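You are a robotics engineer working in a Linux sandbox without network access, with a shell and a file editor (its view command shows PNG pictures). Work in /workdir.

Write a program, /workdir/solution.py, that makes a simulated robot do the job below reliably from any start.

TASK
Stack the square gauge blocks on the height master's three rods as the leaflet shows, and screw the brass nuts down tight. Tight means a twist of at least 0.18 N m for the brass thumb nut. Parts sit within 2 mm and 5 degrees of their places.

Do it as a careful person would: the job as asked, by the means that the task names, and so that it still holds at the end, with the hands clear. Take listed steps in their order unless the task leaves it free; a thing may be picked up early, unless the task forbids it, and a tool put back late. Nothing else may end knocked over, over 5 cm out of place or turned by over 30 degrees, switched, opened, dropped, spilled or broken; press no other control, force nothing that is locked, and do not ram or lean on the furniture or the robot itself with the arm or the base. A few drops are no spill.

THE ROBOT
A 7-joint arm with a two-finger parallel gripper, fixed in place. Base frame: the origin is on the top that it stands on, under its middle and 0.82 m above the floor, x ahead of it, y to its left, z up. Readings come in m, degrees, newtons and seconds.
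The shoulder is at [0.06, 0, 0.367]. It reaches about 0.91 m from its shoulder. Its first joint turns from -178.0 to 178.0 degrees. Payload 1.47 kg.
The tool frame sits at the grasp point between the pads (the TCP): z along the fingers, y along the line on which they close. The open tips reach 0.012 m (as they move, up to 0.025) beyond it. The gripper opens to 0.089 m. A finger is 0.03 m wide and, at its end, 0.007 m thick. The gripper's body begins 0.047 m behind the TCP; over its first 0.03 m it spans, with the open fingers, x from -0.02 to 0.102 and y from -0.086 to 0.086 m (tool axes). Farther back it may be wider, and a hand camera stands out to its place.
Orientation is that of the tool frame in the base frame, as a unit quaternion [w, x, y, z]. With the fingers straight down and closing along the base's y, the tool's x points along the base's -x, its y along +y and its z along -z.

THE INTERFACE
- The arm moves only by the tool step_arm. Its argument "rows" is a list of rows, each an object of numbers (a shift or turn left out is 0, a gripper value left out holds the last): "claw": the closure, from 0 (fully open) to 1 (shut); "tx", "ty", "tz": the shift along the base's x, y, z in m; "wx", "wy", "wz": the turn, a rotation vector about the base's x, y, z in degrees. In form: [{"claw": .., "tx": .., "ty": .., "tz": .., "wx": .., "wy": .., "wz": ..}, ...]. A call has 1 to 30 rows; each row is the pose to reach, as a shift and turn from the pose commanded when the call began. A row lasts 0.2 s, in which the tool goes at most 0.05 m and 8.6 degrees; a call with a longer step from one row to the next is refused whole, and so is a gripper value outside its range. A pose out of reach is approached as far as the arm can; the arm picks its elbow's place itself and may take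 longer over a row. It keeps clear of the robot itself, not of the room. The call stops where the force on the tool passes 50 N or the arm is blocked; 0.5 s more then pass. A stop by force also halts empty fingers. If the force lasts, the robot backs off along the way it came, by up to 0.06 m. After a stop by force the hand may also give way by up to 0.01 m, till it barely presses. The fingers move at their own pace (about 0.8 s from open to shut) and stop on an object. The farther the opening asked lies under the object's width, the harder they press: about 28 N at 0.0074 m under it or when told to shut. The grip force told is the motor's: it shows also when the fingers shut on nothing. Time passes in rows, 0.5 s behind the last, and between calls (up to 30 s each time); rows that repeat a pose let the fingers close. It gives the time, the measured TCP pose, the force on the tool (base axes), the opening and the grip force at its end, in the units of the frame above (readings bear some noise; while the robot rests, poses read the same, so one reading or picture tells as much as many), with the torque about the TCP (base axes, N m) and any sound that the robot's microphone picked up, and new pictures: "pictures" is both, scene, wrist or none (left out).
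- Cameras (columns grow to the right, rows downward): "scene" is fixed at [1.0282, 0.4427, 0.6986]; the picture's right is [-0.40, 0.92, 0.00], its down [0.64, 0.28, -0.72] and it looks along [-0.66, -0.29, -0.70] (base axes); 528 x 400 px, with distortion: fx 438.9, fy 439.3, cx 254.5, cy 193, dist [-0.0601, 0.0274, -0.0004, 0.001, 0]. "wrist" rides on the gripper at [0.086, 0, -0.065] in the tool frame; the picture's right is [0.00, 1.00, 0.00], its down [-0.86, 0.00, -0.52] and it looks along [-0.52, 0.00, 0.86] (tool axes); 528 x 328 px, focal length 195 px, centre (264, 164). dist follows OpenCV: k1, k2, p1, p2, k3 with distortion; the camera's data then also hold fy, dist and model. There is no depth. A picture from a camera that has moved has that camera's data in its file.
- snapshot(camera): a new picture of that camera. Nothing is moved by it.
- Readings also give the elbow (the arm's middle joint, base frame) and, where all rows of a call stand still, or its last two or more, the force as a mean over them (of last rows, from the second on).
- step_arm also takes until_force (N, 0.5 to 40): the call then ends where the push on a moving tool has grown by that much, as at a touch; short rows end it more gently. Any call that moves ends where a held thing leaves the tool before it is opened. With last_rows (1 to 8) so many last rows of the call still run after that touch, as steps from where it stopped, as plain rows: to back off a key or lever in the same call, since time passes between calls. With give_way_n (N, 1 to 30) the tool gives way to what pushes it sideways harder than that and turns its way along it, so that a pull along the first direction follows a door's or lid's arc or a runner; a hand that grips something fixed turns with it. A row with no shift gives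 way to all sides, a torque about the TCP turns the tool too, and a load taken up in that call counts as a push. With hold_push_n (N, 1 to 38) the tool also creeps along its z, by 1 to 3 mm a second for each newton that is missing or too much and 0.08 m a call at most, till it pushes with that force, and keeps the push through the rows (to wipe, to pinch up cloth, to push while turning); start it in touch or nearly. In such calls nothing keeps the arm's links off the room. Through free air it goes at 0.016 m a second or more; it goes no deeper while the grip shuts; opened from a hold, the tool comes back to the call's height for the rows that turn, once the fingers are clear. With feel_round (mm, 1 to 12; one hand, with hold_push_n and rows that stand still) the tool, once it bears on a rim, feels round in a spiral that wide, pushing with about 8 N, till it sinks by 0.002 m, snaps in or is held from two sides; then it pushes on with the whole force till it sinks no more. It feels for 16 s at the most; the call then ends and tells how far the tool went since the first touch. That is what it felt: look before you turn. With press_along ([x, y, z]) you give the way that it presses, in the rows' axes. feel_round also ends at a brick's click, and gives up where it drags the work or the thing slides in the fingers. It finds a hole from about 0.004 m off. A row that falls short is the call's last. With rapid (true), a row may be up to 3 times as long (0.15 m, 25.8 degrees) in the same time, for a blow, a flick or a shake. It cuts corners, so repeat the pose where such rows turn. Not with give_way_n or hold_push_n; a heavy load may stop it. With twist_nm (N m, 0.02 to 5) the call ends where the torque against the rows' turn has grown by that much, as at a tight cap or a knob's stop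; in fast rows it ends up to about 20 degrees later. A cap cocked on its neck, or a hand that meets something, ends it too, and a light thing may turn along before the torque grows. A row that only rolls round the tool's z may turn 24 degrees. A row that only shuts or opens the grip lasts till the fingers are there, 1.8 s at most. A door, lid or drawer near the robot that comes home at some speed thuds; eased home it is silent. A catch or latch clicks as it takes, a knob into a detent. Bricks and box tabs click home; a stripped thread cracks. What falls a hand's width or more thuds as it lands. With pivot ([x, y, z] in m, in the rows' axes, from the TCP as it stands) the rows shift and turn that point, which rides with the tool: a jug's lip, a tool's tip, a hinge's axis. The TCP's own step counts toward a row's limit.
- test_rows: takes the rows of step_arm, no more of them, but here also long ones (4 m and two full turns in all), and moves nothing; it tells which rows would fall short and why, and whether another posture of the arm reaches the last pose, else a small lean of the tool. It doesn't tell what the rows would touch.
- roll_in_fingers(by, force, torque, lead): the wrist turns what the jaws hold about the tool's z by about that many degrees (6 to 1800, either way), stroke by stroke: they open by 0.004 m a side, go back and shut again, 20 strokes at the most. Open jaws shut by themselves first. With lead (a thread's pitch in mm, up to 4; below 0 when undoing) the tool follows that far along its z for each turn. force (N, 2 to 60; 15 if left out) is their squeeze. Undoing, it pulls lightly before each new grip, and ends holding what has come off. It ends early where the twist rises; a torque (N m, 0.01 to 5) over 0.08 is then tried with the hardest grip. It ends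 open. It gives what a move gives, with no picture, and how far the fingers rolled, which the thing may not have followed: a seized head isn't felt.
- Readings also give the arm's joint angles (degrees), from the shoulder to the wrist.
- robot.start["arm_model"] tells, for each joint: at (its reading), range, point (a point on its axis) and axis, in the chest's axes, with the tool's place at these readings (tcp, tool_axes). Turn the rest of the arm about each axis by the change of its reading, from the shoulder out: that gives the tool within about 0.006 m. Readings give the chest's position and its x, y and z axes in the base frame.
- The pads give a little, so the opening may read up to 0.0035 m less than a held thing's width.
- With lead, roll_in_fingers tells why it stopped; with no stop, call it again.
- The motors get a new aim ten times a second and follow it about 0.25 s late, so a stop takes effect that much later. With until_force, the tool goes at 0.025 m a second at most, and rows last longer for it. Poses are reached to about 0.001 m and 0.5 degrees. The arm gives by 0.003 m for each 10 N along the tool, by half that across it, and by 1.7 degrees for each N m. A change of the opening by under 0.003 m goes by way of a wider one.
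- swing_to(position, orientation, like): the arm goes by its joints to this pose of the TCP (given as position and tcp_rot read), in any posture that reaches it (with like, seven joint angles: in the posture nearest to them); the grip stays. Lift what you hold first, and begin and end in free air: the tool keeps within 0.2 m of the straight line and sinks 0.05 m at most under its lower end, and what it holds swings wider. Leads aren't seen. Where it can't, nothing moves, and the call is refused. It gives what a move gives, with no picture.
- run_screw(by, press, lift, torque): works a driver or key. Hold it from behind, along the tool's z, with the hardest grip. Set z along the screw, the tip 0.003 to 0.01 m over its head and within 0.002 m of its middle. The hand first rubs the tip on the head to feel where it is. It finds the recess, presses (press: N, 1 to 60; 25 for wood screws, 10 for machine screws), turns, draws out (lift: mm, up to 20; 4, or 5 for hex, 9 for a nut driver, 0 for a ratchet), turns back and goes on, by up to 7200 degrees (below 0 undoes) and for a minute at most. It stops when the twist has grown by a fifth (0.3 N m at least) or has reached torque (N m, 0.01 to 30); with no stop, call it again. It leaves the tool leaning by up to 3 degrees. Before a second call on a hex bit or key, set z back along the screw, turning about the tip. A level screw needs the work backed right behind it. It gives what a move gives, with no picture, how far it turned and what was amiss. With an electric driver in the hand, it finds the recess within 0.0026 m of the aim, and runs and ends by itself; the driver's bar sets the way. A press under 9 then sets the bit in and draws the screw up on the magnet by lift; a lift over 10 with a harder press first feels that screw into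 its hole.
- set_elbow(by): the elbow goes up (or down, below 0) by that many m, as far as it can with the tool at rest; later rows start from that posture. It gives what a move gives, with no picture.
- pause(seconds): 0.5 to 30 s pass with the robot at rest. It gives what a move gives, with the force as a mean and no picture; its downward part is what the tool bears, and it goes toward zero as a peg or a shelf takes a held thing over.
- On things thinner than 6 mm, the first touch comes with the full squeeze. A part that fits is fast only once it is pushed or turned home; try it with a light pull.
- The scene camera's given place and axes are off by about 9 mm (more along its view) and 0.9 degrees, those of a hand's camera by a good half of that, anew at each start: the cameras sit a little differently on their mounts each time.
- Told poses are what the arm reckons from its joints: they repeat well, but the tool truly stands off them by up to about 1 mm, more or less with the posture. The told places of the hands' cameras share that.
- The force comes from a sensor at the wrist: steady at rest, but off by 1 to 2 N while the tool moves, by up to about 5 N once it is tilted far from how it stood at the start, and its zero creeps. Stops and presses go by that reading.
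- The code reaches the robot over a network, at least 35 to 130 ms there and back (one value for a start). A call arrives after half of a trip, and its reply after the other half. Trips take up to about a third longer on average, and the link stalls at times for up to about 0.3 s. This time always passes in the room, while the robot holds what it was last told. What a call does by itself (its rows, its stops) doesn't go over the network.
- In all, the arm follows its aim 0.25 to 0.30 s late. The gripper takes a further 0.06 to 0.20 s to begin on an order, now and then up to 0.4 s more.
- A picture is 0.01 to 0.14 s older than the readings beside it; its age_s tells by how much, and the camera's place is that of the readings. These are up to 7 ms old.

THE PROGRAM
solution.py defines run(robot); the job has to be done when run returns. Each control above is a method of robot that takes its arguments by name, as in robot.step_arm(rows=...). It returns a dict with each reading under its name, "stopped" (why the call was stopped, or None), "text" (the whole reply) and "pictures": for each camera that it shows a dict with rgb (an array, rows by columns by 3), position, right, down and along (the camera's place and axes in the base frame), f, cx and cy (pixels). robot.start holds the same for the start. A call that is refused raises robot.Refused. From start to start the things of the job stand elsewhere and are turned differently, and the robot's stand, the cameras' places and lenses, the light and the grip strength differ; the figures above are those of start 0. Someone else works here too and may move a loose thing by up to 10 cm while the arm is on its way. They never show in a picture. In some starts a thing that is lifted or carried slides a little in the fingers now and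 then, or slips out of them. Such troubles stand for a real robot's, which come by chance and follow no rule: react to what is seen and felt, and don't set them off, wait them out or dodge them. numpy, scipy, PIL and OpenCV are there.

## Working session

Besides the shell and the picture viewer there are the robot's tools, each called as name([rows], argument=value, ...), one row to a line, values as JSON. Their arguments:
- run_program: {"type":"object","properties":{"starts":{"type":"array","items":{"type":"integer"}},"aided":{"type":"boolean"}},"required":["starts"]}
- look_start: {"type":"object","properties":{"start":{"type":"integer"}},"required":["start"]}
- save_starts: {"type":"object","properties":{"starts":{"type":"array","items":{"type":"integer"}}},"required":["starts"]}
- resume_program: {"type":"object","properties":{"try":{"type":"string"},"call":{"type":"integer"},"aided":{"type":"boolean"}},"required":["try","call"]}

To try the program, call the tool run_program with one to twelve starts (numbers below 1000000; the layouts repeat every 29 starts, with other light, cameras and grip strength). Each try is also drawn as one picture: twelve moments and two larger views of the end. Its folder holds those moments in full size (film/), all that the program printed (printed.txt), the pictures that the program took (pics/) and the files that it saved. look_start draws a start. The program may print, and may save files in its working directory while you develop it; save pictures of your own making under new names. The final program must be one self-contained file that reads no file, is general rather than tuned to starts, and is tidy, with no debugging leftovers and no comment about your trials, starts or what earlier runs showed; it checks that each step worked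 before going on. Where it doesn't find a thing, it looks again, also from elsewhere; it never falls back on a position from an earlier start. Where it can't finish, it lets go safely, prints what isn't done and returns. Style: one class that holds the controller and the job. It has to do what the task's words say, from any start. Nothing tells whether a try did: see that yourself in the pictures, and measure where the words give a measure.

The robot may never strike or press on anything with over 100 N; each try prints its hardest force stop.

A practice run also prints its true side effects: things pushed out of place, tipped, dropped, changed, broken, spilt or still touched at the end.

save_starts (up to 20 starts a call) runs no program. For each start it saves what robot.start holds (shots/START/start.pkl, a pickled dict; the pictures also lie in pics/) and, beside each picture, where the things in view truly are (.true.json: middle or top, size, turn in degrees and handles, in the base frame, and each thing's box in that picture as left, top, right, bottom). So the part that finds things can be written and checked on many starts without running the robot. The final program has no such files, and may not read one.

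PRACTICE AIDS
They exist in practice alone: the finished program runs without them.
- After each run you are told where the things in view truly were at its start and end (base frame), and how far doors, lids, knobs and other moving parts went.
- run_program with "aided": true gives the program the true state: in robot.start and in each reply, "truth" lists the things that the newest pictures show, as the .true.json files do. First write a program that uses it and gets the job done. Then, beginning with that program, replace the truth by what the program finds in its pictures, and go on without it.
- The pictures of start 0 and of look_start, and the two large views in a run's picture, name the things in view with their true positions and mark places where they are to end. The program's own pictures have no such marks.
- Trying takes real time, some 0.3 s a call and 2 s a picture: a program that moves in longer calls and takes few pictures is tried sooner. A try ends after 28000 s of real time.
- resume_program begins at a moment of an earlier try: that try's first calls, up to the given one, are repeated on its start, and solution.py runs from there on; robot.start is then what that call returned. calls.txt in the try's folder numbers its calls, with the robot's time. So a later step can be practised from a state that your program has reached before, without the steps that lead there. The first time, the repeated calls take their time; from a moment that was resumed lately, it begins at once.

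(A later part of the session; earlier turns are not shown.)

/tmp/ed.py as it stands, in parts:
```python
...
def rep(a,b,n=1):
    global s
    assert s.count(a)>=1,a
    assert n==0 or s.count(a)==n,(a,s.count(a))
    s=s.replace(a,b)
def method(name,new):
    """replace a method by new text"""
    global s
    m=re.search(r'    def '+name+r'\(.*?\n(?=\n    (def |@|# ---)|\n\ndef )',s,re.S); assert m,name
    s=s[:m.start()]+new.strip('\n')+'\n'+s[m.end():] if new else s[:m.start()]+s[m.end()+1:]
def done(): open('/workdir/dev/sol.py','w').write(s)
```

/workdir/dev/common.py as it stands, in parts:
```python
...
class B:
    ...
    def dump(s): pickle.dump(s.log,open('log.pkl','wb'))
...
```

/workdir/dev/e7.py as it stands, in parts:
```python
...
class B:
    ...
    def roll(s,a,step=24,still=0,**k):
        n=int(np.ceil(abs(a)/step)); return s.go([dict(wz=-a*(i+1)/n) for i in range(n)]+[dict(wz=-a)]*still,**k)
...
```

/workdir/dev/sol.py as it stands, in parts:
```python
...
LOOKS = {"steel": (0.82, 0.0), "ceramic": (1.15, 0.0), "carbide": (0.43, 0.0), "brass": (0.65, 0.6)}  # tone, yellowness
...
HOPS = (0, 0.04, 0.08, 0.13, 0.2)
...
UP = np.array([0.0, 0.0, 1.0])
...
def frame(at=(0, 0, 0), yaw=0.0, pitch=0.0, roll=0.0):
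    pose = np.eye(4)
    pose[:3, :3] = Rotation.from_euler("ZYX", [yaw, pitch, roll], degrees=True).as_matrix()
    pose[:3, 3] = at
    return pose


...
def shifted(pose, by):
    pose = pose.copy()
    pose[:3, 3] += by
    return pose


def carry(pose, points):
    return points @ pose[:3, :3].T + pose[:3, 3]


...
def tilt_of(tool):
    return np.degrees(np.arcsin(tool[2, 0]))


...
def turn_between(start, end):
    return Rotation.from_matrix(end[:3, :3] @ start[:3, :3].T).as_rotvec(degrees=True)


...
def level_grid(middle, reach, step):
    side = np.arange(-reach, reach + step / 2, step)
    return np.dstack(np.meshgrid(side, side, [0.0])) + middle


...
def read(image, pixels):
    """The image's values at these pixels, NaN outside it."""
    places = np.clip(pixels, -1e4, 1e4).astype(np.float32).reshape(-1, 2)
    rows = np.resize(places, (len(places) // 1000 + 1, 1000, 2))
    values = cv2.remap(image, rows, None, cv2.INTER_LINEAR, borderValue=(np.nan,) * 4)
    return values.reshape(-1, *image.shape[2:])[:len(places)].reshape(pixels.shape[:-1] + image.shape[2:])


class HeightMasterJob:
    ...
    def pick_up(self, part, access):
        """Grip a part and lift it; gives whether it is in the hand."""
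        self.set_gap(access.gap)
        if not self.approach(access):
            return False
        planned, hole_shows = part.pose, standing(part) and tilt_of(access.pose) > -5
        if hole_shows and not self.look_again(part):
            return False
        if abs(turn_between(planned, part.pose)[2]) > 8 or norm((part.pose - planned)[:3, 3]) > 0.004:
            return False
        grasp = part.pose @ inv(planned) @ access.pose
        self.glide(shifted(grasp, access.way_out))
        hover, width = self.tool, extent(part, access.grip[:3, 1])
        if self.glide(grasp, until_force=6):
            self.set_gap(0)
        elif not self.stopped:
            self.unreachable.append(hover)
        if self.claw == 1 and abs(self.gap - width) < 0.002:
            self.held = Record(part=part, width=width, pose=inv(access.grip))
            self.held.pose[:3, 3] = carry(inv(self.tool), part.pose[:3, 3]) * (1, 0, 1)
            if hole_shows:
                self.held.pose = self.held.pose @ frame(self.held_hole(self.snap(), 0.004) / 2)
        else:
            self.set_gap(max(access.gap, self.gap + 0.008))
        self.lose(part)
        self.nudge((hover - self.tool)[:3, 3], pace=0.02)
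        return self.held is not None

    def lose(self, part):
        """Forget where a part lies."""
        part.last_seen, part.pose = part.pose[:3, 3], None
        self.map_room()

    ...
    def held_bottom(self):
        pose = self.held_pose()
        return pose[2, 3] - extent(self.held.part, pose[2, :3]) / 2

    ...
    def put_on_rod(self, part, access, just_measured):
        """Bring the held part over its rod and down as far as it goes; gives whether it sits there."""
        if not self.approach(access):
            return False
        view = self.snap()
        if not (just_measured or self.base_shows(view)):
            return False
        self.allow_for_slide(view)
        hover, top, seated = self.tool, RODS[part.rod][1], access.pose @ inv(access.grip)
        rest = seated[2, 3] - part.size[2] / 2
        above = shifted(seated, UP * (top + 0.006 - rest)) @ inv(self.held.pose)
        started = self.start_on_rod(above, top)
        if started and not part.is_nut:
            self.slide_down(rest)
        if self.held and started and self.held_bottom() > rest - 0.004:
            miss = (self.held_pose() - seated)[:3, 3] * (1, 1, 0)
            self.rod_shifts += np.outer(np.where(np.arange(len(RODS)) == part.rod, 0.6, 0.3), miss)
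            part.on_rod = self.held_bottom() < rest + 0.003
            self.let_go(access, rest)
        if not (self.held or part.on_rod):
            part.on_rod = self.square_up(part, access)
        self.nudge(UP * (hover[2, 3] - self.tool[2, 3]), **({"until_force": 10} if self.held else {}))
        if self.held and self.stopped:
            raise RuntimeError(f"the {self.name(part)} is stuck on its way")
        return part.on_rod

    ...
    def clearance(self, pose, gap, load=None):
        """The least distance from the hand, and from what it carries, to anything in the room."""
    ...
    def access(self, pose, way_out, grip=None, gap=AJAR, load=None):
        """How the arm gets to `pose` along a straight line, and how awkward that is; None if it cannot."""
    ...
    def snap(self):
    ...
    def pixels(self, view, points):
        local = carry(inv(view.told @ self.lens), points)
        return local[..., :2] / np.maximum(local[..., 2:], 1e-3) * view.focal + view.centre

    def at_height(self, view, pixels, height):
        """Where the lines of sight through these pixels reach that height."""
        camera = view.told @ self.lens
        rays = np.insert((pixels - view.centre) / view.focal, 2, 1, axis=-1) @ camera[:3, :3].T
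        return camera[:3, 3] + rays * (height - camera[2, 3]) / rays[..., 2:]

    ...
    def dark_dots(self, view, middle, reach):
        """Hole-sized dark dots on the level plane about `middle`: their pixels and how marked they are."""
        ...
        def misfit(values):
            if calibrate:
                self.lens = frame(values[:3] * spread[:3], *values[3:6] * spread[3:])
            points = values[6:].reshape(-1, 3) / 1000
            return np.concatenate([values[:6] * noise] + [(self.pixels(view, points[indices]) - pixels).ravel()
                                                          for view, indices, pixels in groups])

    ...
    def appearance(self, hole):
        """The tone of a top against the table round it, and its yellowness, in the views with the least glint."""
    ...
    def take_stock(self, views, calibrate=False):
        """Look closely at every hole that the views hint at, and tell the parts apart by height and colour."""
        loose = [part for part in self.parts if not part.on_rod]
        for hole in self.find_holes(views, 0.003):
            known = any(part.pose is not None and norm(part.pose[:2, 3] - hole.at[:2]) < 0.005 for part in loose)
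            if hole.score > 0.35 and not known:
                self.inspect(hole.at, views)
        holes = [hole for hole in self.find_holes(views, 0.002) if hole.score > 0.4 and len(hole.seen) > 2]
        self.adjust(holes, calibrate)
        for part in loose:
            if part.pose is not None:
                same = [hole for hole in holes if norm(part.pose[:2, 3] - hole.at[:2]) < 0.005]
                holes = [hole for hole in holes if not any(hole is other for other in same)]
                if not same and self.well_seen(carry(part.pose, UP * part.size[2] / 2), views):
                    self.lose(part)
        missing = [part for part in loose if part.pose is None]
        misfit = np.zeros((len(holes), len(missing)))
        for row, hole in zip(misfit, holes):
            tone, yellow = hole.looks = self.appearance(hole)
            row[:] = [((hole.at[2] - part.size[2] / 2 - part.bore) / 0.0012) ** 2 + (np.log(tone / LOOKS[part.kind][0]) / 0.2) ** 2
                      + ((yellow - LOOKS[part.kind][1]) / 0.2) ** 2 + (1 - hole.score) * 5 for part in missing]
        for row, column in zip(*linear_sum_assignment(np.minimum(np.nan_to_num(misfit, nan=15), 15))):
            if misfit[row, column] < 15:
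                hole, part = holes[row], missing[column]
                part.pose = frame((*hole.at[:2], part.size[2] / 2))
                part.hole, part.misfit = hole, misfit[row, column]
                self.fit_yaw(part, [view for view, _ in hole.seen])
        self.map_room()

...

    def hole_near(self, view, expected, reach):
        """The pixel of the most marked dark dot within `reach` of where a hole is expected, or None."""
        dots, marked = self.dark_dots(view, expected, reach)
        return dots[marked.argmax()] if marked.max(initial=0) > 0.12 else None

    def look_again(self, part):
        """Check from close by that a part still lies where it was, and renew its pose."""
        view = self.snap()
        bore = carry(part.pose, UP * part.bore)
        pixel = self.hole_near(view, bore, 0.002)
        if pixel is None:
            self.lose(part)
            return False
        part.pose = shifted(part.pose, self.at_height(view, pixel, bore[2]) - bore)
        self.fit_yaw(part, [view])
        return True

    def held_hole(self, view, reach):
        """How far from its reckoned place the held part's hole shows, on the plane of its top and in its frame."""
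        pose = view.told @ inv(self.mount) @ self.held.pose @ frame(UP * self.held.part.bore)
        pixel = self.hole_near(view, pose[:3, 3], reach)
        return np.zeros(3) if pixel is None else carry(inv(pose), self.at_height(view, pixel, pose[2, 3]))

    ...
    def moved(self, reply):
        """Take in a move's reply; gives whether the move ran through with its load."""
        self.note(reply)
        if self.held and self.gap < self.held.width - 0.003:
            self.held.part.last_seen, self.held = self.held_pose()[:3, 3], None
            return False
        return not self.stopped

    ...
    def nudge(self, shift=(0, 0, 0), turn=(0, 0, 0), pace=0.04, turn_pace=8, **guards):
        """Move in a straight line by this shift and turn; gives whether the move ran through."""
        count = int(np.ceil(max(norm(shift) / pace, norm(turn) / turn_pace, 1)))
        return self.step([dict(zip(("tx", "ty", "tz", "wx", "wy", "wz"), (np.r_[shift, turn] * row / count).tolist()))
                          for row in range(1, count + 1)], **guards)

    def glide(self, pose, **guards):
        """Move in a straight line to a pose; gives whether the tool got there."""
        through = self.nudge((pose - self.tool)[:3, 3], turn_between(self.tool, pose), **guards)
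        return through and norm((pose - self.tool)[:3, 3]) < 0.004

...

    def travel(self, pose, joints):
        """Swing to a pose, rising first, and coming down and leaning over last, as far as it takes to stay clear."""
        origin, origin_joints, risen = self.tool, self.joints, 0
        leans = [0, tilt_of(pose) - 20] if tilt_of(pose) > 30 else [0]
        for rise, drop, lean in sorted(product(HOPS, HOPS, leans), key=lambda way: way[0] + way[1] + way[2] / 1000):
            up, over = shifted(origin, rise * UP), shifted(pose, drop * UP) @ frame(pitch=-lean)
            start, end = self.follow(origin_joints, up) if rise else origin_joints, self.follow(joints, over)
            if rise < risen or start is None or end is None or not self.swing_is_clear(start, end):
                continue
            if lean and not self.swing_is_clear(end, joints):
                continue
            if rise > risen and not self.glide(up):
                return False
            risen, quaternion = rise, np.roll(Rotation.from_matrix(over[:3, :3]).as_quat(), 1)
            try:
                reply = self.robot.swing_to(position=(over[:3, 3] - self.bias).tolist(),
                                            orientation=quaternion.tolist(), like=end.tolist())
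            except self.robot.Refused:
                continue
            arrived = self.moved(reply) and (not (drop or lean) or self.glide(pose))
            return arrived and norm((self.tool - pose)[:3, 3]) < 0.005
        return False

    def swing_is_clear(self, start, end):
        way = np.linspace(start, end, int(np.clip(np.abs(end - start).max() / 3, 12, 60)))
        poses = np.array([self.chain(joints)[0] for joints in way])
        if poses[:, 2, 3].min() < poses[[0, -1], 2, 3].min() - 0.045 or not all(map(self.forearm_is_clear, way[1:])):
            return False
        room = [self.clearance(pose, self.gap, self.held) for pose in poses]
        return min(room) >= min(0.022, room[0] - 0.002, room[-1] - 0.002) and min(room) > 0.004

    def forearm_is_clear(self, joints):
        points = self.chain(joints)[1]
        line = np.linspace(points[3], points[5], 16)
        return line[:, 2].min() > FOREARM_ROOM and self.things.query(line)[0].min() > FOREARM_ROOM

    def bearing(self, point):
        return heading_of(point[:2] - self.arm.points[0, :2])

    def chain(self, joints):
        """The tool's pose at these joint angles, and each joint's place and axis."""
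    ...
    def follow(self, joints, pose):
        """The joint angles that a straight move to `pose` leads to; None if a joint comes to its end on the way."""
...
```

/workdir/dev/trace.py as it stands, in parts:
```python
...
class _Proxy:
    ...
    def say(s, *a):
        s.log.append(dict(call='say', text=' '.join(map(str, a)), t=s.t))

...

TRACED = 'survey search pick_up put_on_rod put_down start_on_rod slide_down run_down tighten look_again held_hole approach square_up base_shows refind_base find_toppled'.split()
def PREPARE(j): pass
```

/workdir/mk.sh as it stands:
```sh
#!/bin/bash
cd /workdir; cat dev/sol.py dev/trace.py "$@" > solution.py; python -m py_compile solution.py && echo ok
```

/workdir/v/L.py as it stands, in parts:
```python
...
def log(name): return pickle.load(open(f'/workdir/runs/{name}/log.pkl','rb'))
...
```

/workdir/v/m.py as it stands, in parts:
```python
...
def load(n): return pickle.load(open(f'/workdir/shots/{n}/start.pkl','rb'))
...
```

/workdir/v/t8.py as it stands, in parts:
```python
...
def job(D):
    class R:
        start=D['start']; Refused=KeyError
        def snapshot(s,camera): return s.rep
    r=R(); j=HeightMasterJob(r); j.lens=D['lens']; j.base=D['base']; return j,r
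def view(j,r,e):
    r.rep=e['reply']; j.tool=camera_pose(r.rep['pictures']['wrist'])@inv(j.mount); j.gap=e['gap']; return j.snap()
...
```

View /workdir/runs/023_start13/film.png

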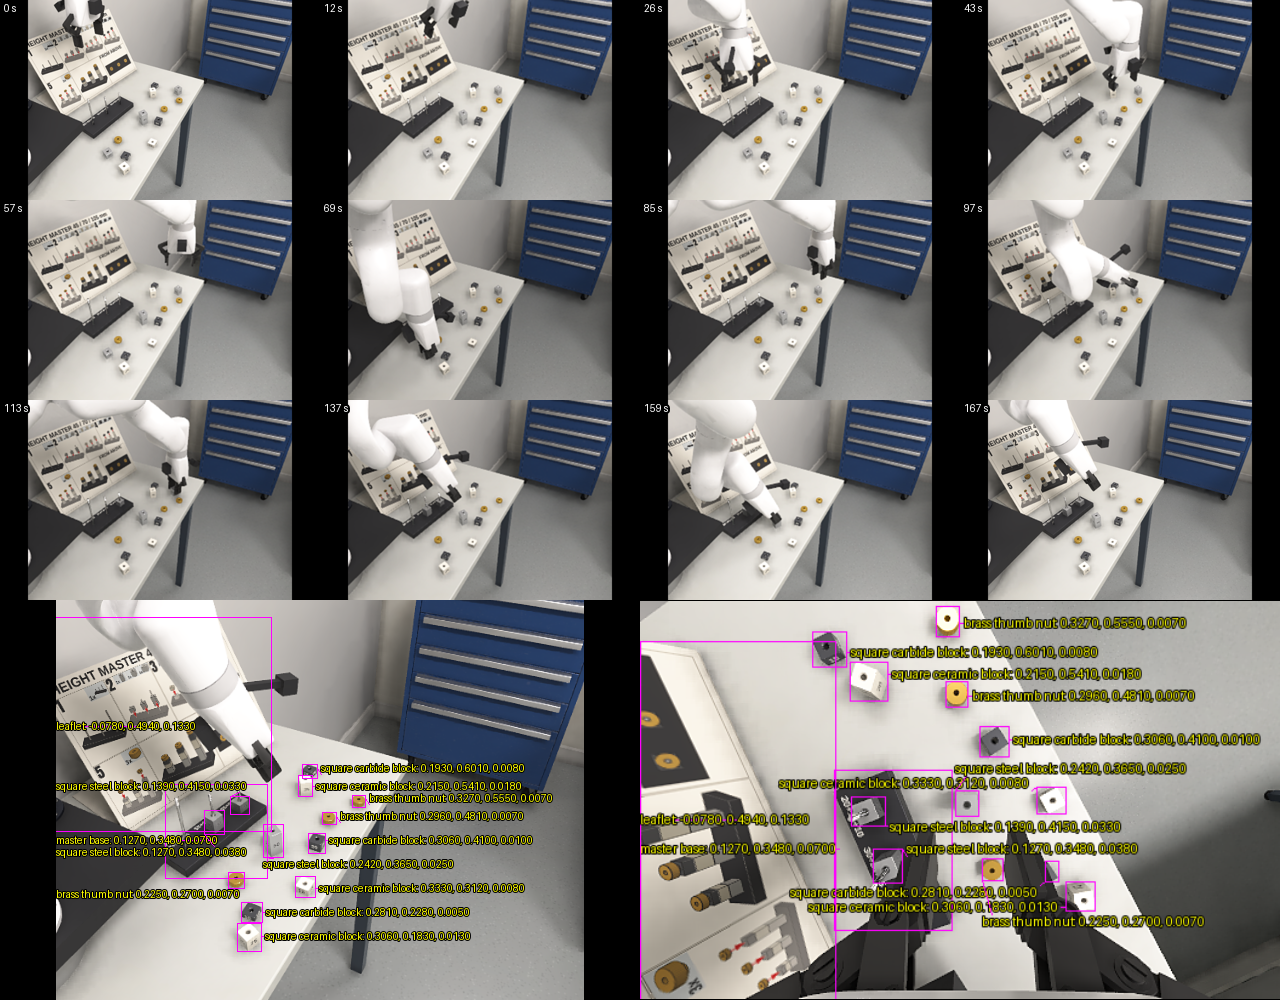

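```bash
cd /workdir/v; cat > t29.py <<'E'
from t8 import *
import glob
rows=[]
for f in sorted(glob.glob('/workdir/runs/*_start*/log.pkl')):
    name=f.split('/')[-2]
    if int(name[:3])<15: continue
    D=log(name); L=[e for e in D['log'] if e['call']!='say']; j,r=job(D); q=np.array(D['start']['joint angles'])
    for k,e in enumerate(L):
        rp=e.get('reply',{})
        if e['call']=='swing_to':
            like=np.array(e['kw']['like']); got=np.array(rp['joint angles']) if 'joint angles' in rp else None
            way=np.linspace(q,like,21); Ps=np.array([j.chain(x)[0] for x in way]); p=Ps[:,:3,3]
            a,b=p[0],p[-1]; t=np.clip((p-a)@(b-a)/max((b-a)@(b-a),1e-9),0,1)
            dev=norm(p-a-t[:,None]*(b-a),axis=1).max(); sink=min(a[2],b[2])-p[:,2].min()
            tl=np.degrees(np.arccos(-Ps[:,2,2])); 
            rows.append((name,k+1,'refused' in e,e['held'] is not None,dev,sink,tl.max()-max(tl[0],tl[-1]),np.abs(like-q).max(),0 if got is None else np.abs(got-like).max(),q,like,got,tl.max()))
        if 'joint angles' in rp: q=np.array(rp['joint angles'])
pickle.dump(rows,open('swings.pkl','wb'))
E
python t29.py; python - <<'E'
from L import *
R=pickle.load(open('swings.pkl','rb'))
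for held in (0,1):
    A=np.array([r[4:9] for r in R if not r[2] and r[3]==held]); print('ok held',held,len(A),A.max(0),np.percentile(A,99,axis=0))
for r in R:
    if r[2]: print(r[0],r[1],r[3],np.round(r[4:8],3),np.round(r[9]),np.round(r[10]))
print()
for r in R:
    if r[8]>25: print(r[0],r[1],r[3],np.round(r[10]),np.round(r[11]))
E
```

```text
ok held 0 1286 [  0.2361   0.0414  28.1148 336.9858  32.1809] [  0.0942   0.0333   4.1786 333.915   13.6862]
ok held 1 292 [  0.1324   0.0803   6.7597 275.6211  20.3052] [  0.1083   0.0459   3.024  197.4689  11.8634]
015_start5 45 True [  0.036   0.006   0.215 313.534] [ 88.  22. -66. 153.  14.  64. 157.] [   1.   13.    2.  132.   29.   74. -157.]
022_start16 39 True [  0.104   0.001   0.    124.169] [-18.  21.   0. 135.  18.  55.  13.] [106. -17. -49. 175.  30. -47. -23.]
022_start16 115 True [  0.012   0.      0.    159.007] [  68.   32.  -25.  146.  -20.  -31. -155.] [ 52.  44.  -5. 144.   2. -65.   4.]
022_start16 148 True [  0.022   0.      0.    156.83 ] [-11.  22.   2. 134.  30.  52.  24.] [   3.   39.   12.  104.   70.   52. -133.]
022_start16 223 True [  0.034   0.      0.    144.111] [ 34.  26.   2. 101.  10.  85.  16.] [ 78.  34. -25. 136. -21.  62. 160.]
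022_start19 127 True [  0.078   0.066   0.    319.592] [ -1.  14.  42. 174.  -6. -34. 163.] [  15.   35.   16.  109.   17.   88. -157.]
022_start19 139 True [  0.071   0.067   0.    318.137] [  1.  14.  40. 174.  -6. -35. 163.] [  14.   29.   21.  121.   21.   81. -156.]
022_start19 151 True [  0.094   0.072   0.    320.243] [  1.  14.  40. 174.  -7. -35. 164.] [  31.   42.    3.   96.   26.   94. -157.]
022_start19 178 True [  0.017   0.      0.    152.669] [ 84.  39.   0. 101.  -2.  72.  -3.] [  28.   30.   23.  119.   18.   83. -155.]
022_start19 262 False [ 0.077  0.063  0.    97.968] [ 55.   1.   1. 133.   0.  36.  -0.] [153.  29. -64. 146.   5. -31.  28.]
022_start3 47 True [  0.089   0.      0.    111.197] [ 20. -23.  30. 152.  58.  27. 111.] [ 57.  55.  -5. 153.   3. -84.   7.]
022_start3 100 True [  0.098   0.096   0.    123.178] [ 28.   7.   2. 115. -14.  88. -22.] [122.  14. -64. 155.  23. -35.   6.]
022_start3 194 True [  0.098   0.047   0.    120.084] [ 53.  70.  -4.  46. -25.  83. -52.] [ 58.  48. -16. 114.   1. -37.  13.]
022_start3 247 True [  0.026   0.      0.    209.381] [ 33.  14.   5. 121.  44.  48.  69.] [   1.   46.    5.   81.   37.   95. -140.]
022_start3 296 True [  0.043   0.      0.    174.12 ] [ 14. -13.   1. 172.  93.  26.  40.] [   7.   57.   10.   85.   62.   58. -134.]
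022_start8 88 True [  0.053   0.025   0.    160.267] [-47.  30.   1. 119.  36.  -2. 146.] [-75.  36.  20. 154.  -5. -63. -15.]
022_start8 146 True [ 0.053  0.     0.    99.681] [-88.  51.   3.  86.  39.  54.  59.] [-84.  -9.  17. 175. -28. -46.  11.]
022_start8 157 True [  0.006   0.001   0.    194.618] [-88.  50.   2.  86.  39.  54.  59.] [ -97.   56.   10.   88.   62.   59. -136.]
022_start8 216 True [  0.006   0.      0.    211.579] [-88.  56.   3.  76.  34.  62.  56.] [-103.   26.   13.  124.   32.   78. -156.]
023_start13 93 True [  0.157   0.      8.53  228.665] [ 104.   16.  -27.  142.  126.   -1. -107.] [ 98. -27.  -0. 154. -26.  63. 121.]
023_start13 94 True [  0.176   0.     11.772 225.697] [ 104.   16.  -27.  142.  126.   -1. -107.] [ 98. -31.   0. 150. -24.  70. 118.]
023_start13 96 True [  0.156   0.      9.744 223.965] [  42.    9.   37.  143.  117.  -14. -103.] [ 98. -27.  -0. 154. -26.  63. 121.]
023_start13 97 True [  0.172   0.     11.522 220.997] [  42.    9.   37.  143.  117.  -14. -103.] [ 98. -31.   0. 150. -24.  70. 118.]
023_start13 98 True [  0.191   0.     13.885 217.836] [  42.    9.   37.  143.  117.  -14. -103.] [ 99. -33.   1. 144. -23.  79. 115.]
023_start13 99 True [  0.22    0.     17.081 213.952] [  42.    9.   37.  143.  117.  -14. -103.] [ 99. -34.   1. 133. -22.  89. 111.]
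023_start13 100 True [  0.057   0.      3.696 112.751] [  42.    9.   37.  143.  117.  -14. -103.] [ 74.  11.  -8. 162.   4. -17.   2.]
023_start13 101 True [ 0.025  0.     2.388 81.468] [  42.    9.   37.  143.  117.  -14. -103.] [121.   3. -44. 159.  51.  -6. -35.]
023_start13 103 True [  0.093   0.      7.075 141.051] [  15.    7.   60.  136.  145.  -21. -136.] [ 74.  11.  -8. 162.   4. -17.   2.]
023_start13 104 True [  0.048   0.      4.637 105.799] [  15.    7.   60.  136.  145.  -21. -136.] [121.   3. -44. 159.  51.  -6. -35.]
023_start13 106 True [  0.126   0.     10.577 161.858] [ -18.    2.   87.  131.  166.  -26. -160.] [ 74.  11.  -8. 162.   4. -17.   2.]
023_start13 107 True [  0.069   0.      6.995 138.299] [ -18.    2.   87.  131.  166.  -26. -160.] [121.   3. -44. 159.  51.  -6. -35.]
023_start13 108 True [  0.107   0.002  17.84  153.354] [ -18.    2.   87.  131.  166.  -26. -160.] [ 47. -21.  21. 160.  15.  16.  -6.]
023_start14 50 True [  0.072   0.019   0.    165.296] [ -46.   14.   59.  162.    0.   44. -159.] [ 34.  -0.   4. 169. -18. -24.   6.]
023_start20 180 True [  0.099   0.      0.    192.558] [-89. -15.   1. 154.  41.  55.  52.] [ -37.   58.    5.   76.   40.   86. -141.]

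023_start15 35 False [ -63.   -1.   60.  157.   15.   57. -171.] [ -37.   -0.   33.  158.   15.   57. -171.]
023_start15 198 False [ 73.  -1. -30. 144. -12.  56. 160.] [ 40.  -1.   2. 144. -11.  56. 159.]
```

```bash
cd /workdir/v; python - <<'E'
from t8 import *
R=pickle.load(open('swings.pkl','rb'))
D=log('023_start13'); j,r=job(D)
F=[]
for x in R:
    if not x[3]: continue
    q,end=x[9],x[10] if x[11] is None else x[11]
    Ps=np.array([j.chain(y)[0] for y in np.linspace(q,end,21)]); g=Ps[:,2,:3]
    ang=lambda a,b: np.degrees(np.arccos(np.clip((a*b).sum(-1),-1,1)))
    seg=np.linspace(g[0],g[-1],30); seg/=norm(seg,axis=1,keepdims=True)
    off=ang(g[:,None],seg[None]).min(1).max()
    tl=np.degrees(np.arccos(-g[:,2]))
    F.append((x[2],ang(g[0],g[-1]),ang(g,g[0]).max(),off,tl[0],tl[-1],tl.min(),tl.max(),x[5]*1000,np.abs(end-q).max(),min(abs(q[5]),abs(end[5])),end[3]))
F=np.array(F,float); np.set_printoptions(precision=0)
ok=F[F[:,0]==0]
print('cols: ref, g0-g1, max from g0, off-segment, tilt0, tilt1, min, max, sink, travel, J6, J4'); print('ok max',ok.max(0))
print(ok[np.argsort(-ok[:,3])[:10]]); print(ok[np.argsort(-ok[:,2])[:8]]); print(F[F[:,0]==1])
E
```

```text
cols: ref, g0-g1, max from g0, off-segment, tilt0, tilt1, min, max, sink, travel, J6, J4
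ok max [  0.  91.  92.  47.  57.  57.  45.  57.  80. 275.  93. 176.]
[[  0.  90.  90.  47.  33.  57.  33.  57.   0. 142.  85.  92.]
 [  0.  90.  92.  47.  57.  33.  33.  57.   0. 144.  81. 110.]
 [  0.  90.  90.  45.  33.  57.  33.  57.   0. 182.  71.  72.]
 [  0.  90.  90.  45.  33.  57.  33.  57.   3. 200.  40.  66.]
 [  0.  90.  90.  45.  33.  57.  33.  57.   0. 201.  67.  73.]
 [  0.  90.  90.  42.  33.  57.  33.  57.   8. 145.  86.  71.]
 [  0.  90.  90.  42.  33.  57.  33.  57.   0. 141.  89.  98.]
 [  0.  90.  90.  41.  33.  57.  33.  57.   0. 163.   6. 113.]
 [  0.  90.  90.  39.  33.  57.  33.  57.   9. 128.  83.  73.]
 [  0.  90.  90.  39.  57.  33.  33.  57.   0. 122.  72. 122.]]
[[  0.  90.  92.  47.  57.  33.  33.  57.   0. 144.  81. 110.]
 [  0.  91.  91.  36.  33.  57.  32.  57.   8. 109.  93.  67.]
 [  0.  90.  90.   2.  33.  57.   2.  57.  45. 106.  41.  87.]
 [  0.  90.  90.  45.  33.  57.  33.  57.   3. 200.  40.  66.]
 [  0.  90.  90.  45.  33.  57.  33.  57.   0. 182.  71.  72.]
 [  0.  90.  90.  39.  57.  33.  33.  57.   0. 122.  72. 122.]
 [  0.  90.  90.   3.  33.  57.   2.  57.  20.  93.  51.  66.]
 [  0.  90.  90.  34.  57.  33.  30.  57.   0. 111.  74.  38.]]
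[[  1.   0.  90.  90.  45.  45.  45.  45.   6. 314.  64. 132.]
 [  1.  90.  90.   7.  33.  57.   6.  57.   1. 124.  47. 175.]
 [  1.  90.  90.  45.  33.  57.  33.  57.   0. 159.  31. 144.]
 [  1.  90.  90.  41.  33.  57.  33.  57.   0. 157.  52. 104.]
 [  1.  90.  90.  42.  33.  57.  33.  57.   0. 144.  62. 136.]
 [  1.  90.  90.  35.  33.  57.  12.  57.  66. 320.  34. 109.]
 [  1.  90.  90.  34.  33.  57.  11.  57.  67. 318.  35. 121.]
 [  1.  90.  90.  36.  33.  57.  11.  57.  72. 320.  35.  96.]
 [  1.  90.  90.  44.  33.  57.  33.  57.   0. 153.  72. 119.]
 [  1.  90.  90.  36.  33.  57.  31.  57.   0. 111.  27. 153.]
 [  1.  90.  90.   4.  33.  57.   4.  57.  96. 123.  35. 155.]
 [  1.  90.  90.  20.  33.  57.  19.  57.  47. 120.  37. 114.]
 [  1.  90.  90.  45.  33.  57.  33.  57.   0. 209.  48.  81.]
 [  1.  90.  90.  47.  33.  57.  33.  57.   0. 174.  26.  85.]
 [  1.  90.  90.  42.  33.  57.  33.  57.  25. 160.   2. 154.]
 [  1.  90.  90.  19.  33.  57.  16.  57.   0. 100.  46. 175.]
 [  1.  90.  90.  46.  33.  57.  33.  57.   1. 195.  54.  88.]
 [  1.  90.  90.  45.  33.  57.  33.  57.   0. 212.  62. 124.]
 [  1.   0.  43.  43.  24.  24.   5.  33.   0. 229.   1. 154.]
 [  1.   0.  46.  46.  24.  24.   5.  36.   0. 226.   1. 150.]
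 [  1.   0.  33.  33.  24.  24.   1.  34.   0. 224.  14. 154.]
 [  1.   0.  35.  34.  24.  24.   1.  36.   0. 221.  14. 150.]
 [  1.   0.  36.  36.  24.  24.   2.  38.   0. 218.  14. 144.]
 [  1.   0.  38.  38.  24.  24.   2.  41.   0. 214.  14. 133.]
 [  1.   0.   6.   6.  24.  24.  24.  28.   0. 113.  14. 162.]
 [  1.   0.   4.   4.  24.  24.  24.  26.   0.  81.   6. 159.]
 [  1.   0.  10.  10.  24.  24.  24.  31.   0. 141.  17. 162.]
 [  1.   0.   6.   6.  24.  24.  24.  29.   0. 106.   6. 159.]
 [  1.   0.  14.  14.  24.  24.  24.  35.   0. 162.  17. 162.]
 [  1.   0.   9.   9.  24.  24.  24.  31.   0. 138.   6. 159.]
 [  1.   0.  19.  19.  24.  24.  24.  42.   2. 153.  16. 160.]
 [  1.   0.  33.  33.  35.  35.   2.  35.  19. 165.  24. 169.]
 [  1.  90.  90.  45.  33.  57.  33.  57.   0. 193.  55.  76.]]
```

```bash
cd /workdir/v; cat > t30.py <<'E'
from t8 import *
import glob
for f in sorted(glob.glob('/workdir/runs/*_start*/log.pkl')):
    name=f.split('/')[-2]
    if name[:3] not in sys.argv[1:]: continue
    D=log(name); L=[e for e in D['log'] if e['call']!='say']; j,r=job(D); out=[]; picks=0
    for k,e in enumerate(L):
        rp=e.get('reply',{})
        if 'finger_gap' not in rp or e['part'] is None: continue
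        p=j.parts[e['part']]
        nxt=L[min(k+1,len(L)-1)]
        if e['held'] is not None and rp['finger_gap']<0.02:
            pose=e['tool0']@e['held']
            T=[t for t in L[min(k+4,len(L)-1)].get('reply',{}).get('truth',[]) if p.kind in t['name']]
            t=min(T,key=lambda t:norm((t['centre']-pose[:3,3])[:2]),default=None)
            out.append(f"{k+1}:p{e['part']} {e['stack'][2][:8]}/{e['stack'][-3][:6]} dz{(rp['position'][2]-e['tool0'][2,3])*1000:.0f}"+(f" moved{norm((t['centre']-pose[:3,3])[:2])*1000:.0f} tilt{t['tilt']}" if t else ''))
        if 'search' in e['stack'] and 'search' not in L[k-1]['stack']: out.append(f"[{k+1}:search p{e['part']}]")
    print(name,' '.join(out))
E
python t30.py 015 023
```

```text
015_start1 
015_start10 
015_start11 
015_start2 [149:search p6]
015_start4 46:p0 g/pick_u dz70 moved18 tilt0 [47:search p0] 145:p5 g/pick_u dz71 moved7 tilt0 [146:search p5] 225:p9 g/pick_u dz70 moved2 tilt0 [226:search p9] [408:search p11] [429:search p11] [447:search p11] [465:search p11] [483:search p11] [501:search p11] [519:search p11] [537:search p11] [555:search p11]
015_start5 
015_start6 56:p1 g/glide dz23 moved18 tilt90 [57:search p1]
015_start7 137:p5 g/pick_u dz70 moved51 tilt90 [138:search p5]
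015_start8 
015_start9 
023_start12 
023_start13 60:p1 g/pick_u dz68 moved16 tilt0 [61:search p1]
023_start14 
023_start15 [161:search p6]
023_start16 
023_start17 46:p0 g/pick_u dz70 moved1 tilt0 [47:search p0] [68:search p0] 91:p0 g/pick_u dz69 moved2 tilt0 [92:search p0]
023_start18 
023_start19 93:p3 g/pick_u dz67 moved26 tilt0 [94:search p3]
023_start20 110:p4 g/pick_u dz71 moved60 tilt90 [111:search p4] 140:p4 g/pick_u dz58 moved51 tilt90 [141:search p4] 159:p4 g/pick_u dz59 moved92 tilt0 [160:search p4]
023_start4 
023_start6 
023_start7 [154:search p6]
```

```bash
cd /workdir/dev; cat ed.py; cp sol.py sol_v3.py; cat > /tmp/p1.py <<'E'
from ed import *
rep('''            self.held = Record(part=part, width=width, pose=inv(access.grip))
            self.held.pose[:3, 3] = carry(inv(self.tool), part.pose[:3, 3]) * (1, 0, 1)
            if hole_shows:
                self.held.pose = self.held.pose @ frame(self.held_hole(self.snap(), 0.004) / 2)
''','''            self.held = Record(part=part, width=width, pose=inv(access.grip))
            self.held.pose[:3, 3] = carry(inv(self.tool), part.pose[:3, 3]) * (1, 0, 1)
            self.held.edges = self.held_edges(self.snap(), 0)
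''')
rep('''        if self.held and started and self.held_bottom() > rest - 0.004:
''','''        if self.held and started and (abs(self.held_bottom() - rest) < 0.004 or self.rod_resists()):
''')
method('allow_for_slide','''    def rod_resists(self):
        """Whether the rod stands in the held part's hole, and so resists a small move to either side."""
        across, forces = self.tool[:3, 1], []
        for shift in (0.002, -0.004, 0.002):
            self.nudge(shift * across)
            forces.append(self.force @ across)
        return self.held is not None and forces[1] - forces[0] > 2.5

    def allow_for_slide(self, view):
        """See how far the held part has slid down between the fingers since it was gripped."""
        drops = np.arange(0, 0.012, 0.0005)
        likeness = [np.sum(self.held.edges * self.held_edges(view, drop)) for drop in drops]
        if max(likeness) > 0.35:
            self.held.pose = self.held.pose @ frame(-UP * drops[np.argmax(likeness)])
''')
method('held_hole','''    def held_edges(self, view, drop):
        """The edges on the held part's top if it has slid down by `drop`, as a pattern of unit strength."""
        strip = level_grid((0, 0, self.held.part.size[2] / 2 - drop), 0.015, 0.0005)[14:-14]
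        plan = read(view.grey, self.pixels(view, carry(view.told @ inv(self.mount) @ self.held.pose, strip)))
        edges = np.sqrt(np.hypot(*np.gradient(np.log(plan + 20))))
        return (edges - edges.mean()) / norm(edges - edges.mean())
''')
rep('''    def hole_near(self, view, expected, reach):
        """The pixel of the most marked dark dot within `reach` of where a hole is expected, or None."""
        dots, marked = self.dark_dots(view, expected, reach)
        return dots[marked.argmax()] if marked.max(initial=0) > 0.12 else None

''','')
rep('''        pixel = self.hole_near(view, bore, 0.002)
        if pixel is None:
            self.lose(part)
            return False
        part.pose = shifted(part.pose, self.at_height(view, pixel, bore[2]) - bore)
''','''        dots, marked = self.dark_dots(view, bore, 0.002)
        if marked.max(initial=0) < 0.12:
            self.lose(part)
            return False
        part.pose = shifted(part.pose, self.at_height(view, dots[marked.argmax()], bore[2]) - bore)
''')
rep('''        strain = (max(abs(deep[2]), abs(deep[4]) / 2) / 60) ** 2 + max(abs(joints[6]) - 135, 0) / 50 \\
            + max(deep[3] - 160, 50 - deep[3], 0) / 20
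''','''        strain = ((max(abs(deep[2]), abs(deep[4]) / 2) / 60) ** 2 + max(abs(joints[6]) - 135, 0) / 50
                  + max(deep[3] - 160, 50 - deep[3], 0) / 20 + max(18 - abs(joints[5] + deep[5]) / 2, 0) / 10)
''')
method('travel','''    def travel(self, pose, joints):
        """Go to a pose, rising first, and coming down and leaning over last, as far as it takes to stay clear.

        The arm swings by its joints where it can, and else moves in a straight line.
        """
        origin, origin_joints, risen = self.tool, self.joints, 0
        leans = [0, tilt_of(pose) - 20] if tilt_of(pose) > 30 else [0]
        routes = sorted(product(HOPS, HOPS, leans), key=lambda route: route[0] + route[1] + route[2] / 1000)
        for straight, (rise, drop, lean) in product((False, True), routes):
            up, over = shifted(origin, rise * UP), shifted(pose, drop * UP) @ frame(pitch=-lean)
            start, end = self.follow(origin_joints, up) if rise else origin_joints, self.follow(joints, over)
            if rise < risen or start is None or end is None:
                continue
            way = self.straight_way(start, over) if straight else self.swing_way(start, end)
            if not self.way_is_clear(way) or lean and not self.way_is_clear(self.swing_way(end, joints)):
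                continue
            if rise > risen and not self.glide(up):
                return False
            risen = rise
            try:
                arrived = self.glide(over) if straight else self.swing(over, end)
            except self.robot.Refused:
                continue
            return arrived and (not (drop or lean) or self.glide(pose)) and norm((self.tool - pose)[:3, 3]) < 0.005
        return False

    def swing(self, pose, joints):
        quaternion = np.roll(Rotation.from_matrix(pose[:3, :3]).as_quat(), 1)
        return self.moved(self.robot.swing_to(position=(pose[:3, 3] - self.bias).tolist(),
                                              orientation=quaternion.tolist(), like=joints.tolist()))

    @staticmethod
    def swing_way(start, end):
        return list(np.linspace(start, end, int(np.clip(np.abs(end - start).max() / 3, 12, 60))))

    def straight_way(self, joints, pose):
        """The joint angles along a straight move to `pose`; none if the arm cannot make it."""
        start, way = self.chain(joints)[0], [joints]
        for share in np.linspace(0.04, 1, 25):
            between = shifted(start, share * (pose - start)[:3, 3])
            between[:3, :3] = Rotation.from_rotvec(share * turn_between(start, pose), True).as_matrix() @ start[:3, :3]
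            way.append(self.follow(way[-1], between))
            if way[-1] is None:
                return []
        return way
''')
method('swing_is_clear','''    def way_is_clear(self, way):
        """Whether hand, load and forearm stay clear of the room on a way that is given as joint angles."""
        poses = [self.chain(joints)[0] for joints in way]
        heights = [pose[2, 3] for pose in poses]
        if not way or min(heights) < min(heights[0], heights[-1]) - 0.045:
            return False
        if not all(map(self.forearm_is_clear, way[1:])):
            return False
        room = [self.clearance(pose, self.gap, self.held) for pose in poses]
        return min(room) >= min(0.022, room[0] - 0.002, room[-1] - 0.002) and min(room) > 0.004
''')
rep('''            tone, yellow = hole.looks = self.appearance(hole)
            row[:] = [((hole.at[2] - part.size[2] / 2 - part.bore) / 0.0012) ** 2 + (np.log(tone / LOOKS[part.kind][0]) / 0.2) ** 2
                      + ((yellow - LOOKS[part.kind][1]) / 0.2) ** 2 + (1 - hole.score) * 5 for part in missing]
''','''            tone, yellow = self.appearance(hole)
            row[:] = [((hole.at[2] - part.size[2] / 2 - part.bore) / 0.0012) ** 2
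                      + (np.log(tone / LOOKS[part.kind][0]) / 0.2) ** 2
                      + ((yellow - LOOKS[part.kind][1]) / 0.2) ** 2 + (1 - hole.score) * 5 for part in missing]
''')
rep('''                part.hole, part.misfit = hole, misfit[row, column]
''','')
done()
E
PYTHONPATH=. python /tmp/p1.py; grep -n "swing_is_clear\|held_hole\|hole_near" sol.py; sed -i 's/held_hole approach/rod_resists approach/' trace.py; cat x1.py
```

```text
import re
s=open('/workdir/dev/sol.py').read()
def rep(a,b,n=1):
    global s
    assert s.count(a)>=1,a
    assert n==0 or s.count(a)==n,(a,s.count(a))
    s=s.replace(a,b)
def method(name,new):
    """replace a method by new text"""
    global s
    m=re.search(r'    def '+name+r'\(.*?\n(?=\n    (def |@|# ---)|\n\ndef )',s,re.S); assert m,name
    s=s[:m.start()]+new.strip('\n')+'\n'+s[m.end():] if new else s[:m.start()]+s[m.end()+1:]
def done(): open('/workdir/dev/sol.py','w').write(s)

def PREPARE(j):
    rng=np.random.default_rng(int(abs(j.tool[0,3])*1e4))
    def move(part,plan):
        if plan is None: print('no plan',j.name(part)); return False
        print(j.name(part),'tilts',[round(np.degrees(np.arcsin(a.pose[2,0]))) for a in (plan.pick,plan.place)],round(plan.cost,1))
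        if not j.pick_up(part,plan.pick): print('pick failed'); return False
        j.put_down(plan.place,plan.pick); return part.pose is not None
    def looks(part):
        at=np.r_[part.pose[:2,3]+rng.uniform(-.03,.03,2),.02]; V=[]; j.inspect(at,V)
        at=np.r_[part.pose[:2,3],.024]; b=j.bearing(at)
        for h in (-90,0,90): j.look(at,b+h,31,.15)
        T=j.robot.snapshot(camera='wrist')['truth']
        t=min([t for t in T if part.kind in t['name']],key=lambda t:norm(part.pose[:3,3]-t['centre']),default=None)
        print('  ',t and ((t['centre']-part.pose[:3,3])*1000).round(1),t and t['tilt'])
    def lay(part):
        j.map_room(without=part); y=rng.uniform(0,45)
        G=[s for spot in j.free_spots() for yaw in range(0,360,45) for s in j.sides(frame(spot,yaw+y)@frame(UP*part.size[0]/2,pitch=-90),part)]
        return j.plan(part,G,.05)
    def go():
        j.survey()
        for part in [j.parts[i] for i in (1,4,8,2,5,0,3,7,9)]:
            try:
                if part.pose is None: continue
                if not move(part,lay(part)): continue
                looks(part)
                if part.is_nut:
                    j.map_room(without=part)
                    if not move(part,j.plan(part,[frame(s+UP*.007,y,0,180) for s in j.free_spots() for y in range(0,360,45)],.05)): continue
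                    looks(part)
                for k in range(3):
                    if not move(part,j.plan_onto_table(part)) or standing(part): break
                if part.pose is not None:
                    j.look(part.pose[:3,3],j.bearing(part.pose[:3,3]),10,.2); print('  again',standing(part) and j.look_again(part))
            except RuntimeError as x: print(x); break
        j.withdraw()
    j.run=go
```

```bash
cd /workdir; cat > dev/x2.py <<'E'

def PREPARE(j):
    slide, start = j.slide_down, j.start_on_rod; n=[0,0]
    def s(seat):
        if n[0]<3: n[0]+=1; j.robot.say('on rod test'); j.rod_resists()
        slide(seat)
    def t(above,top):
        if n[1]<1: n[1]+=1; j.robot.say('off rod test'); j.rod_resists()
        return start(above,top)
    j.slide_down=s; j.start_on_rod=t
E
./mk.sh dev/x2.py
```

```text
ok
```

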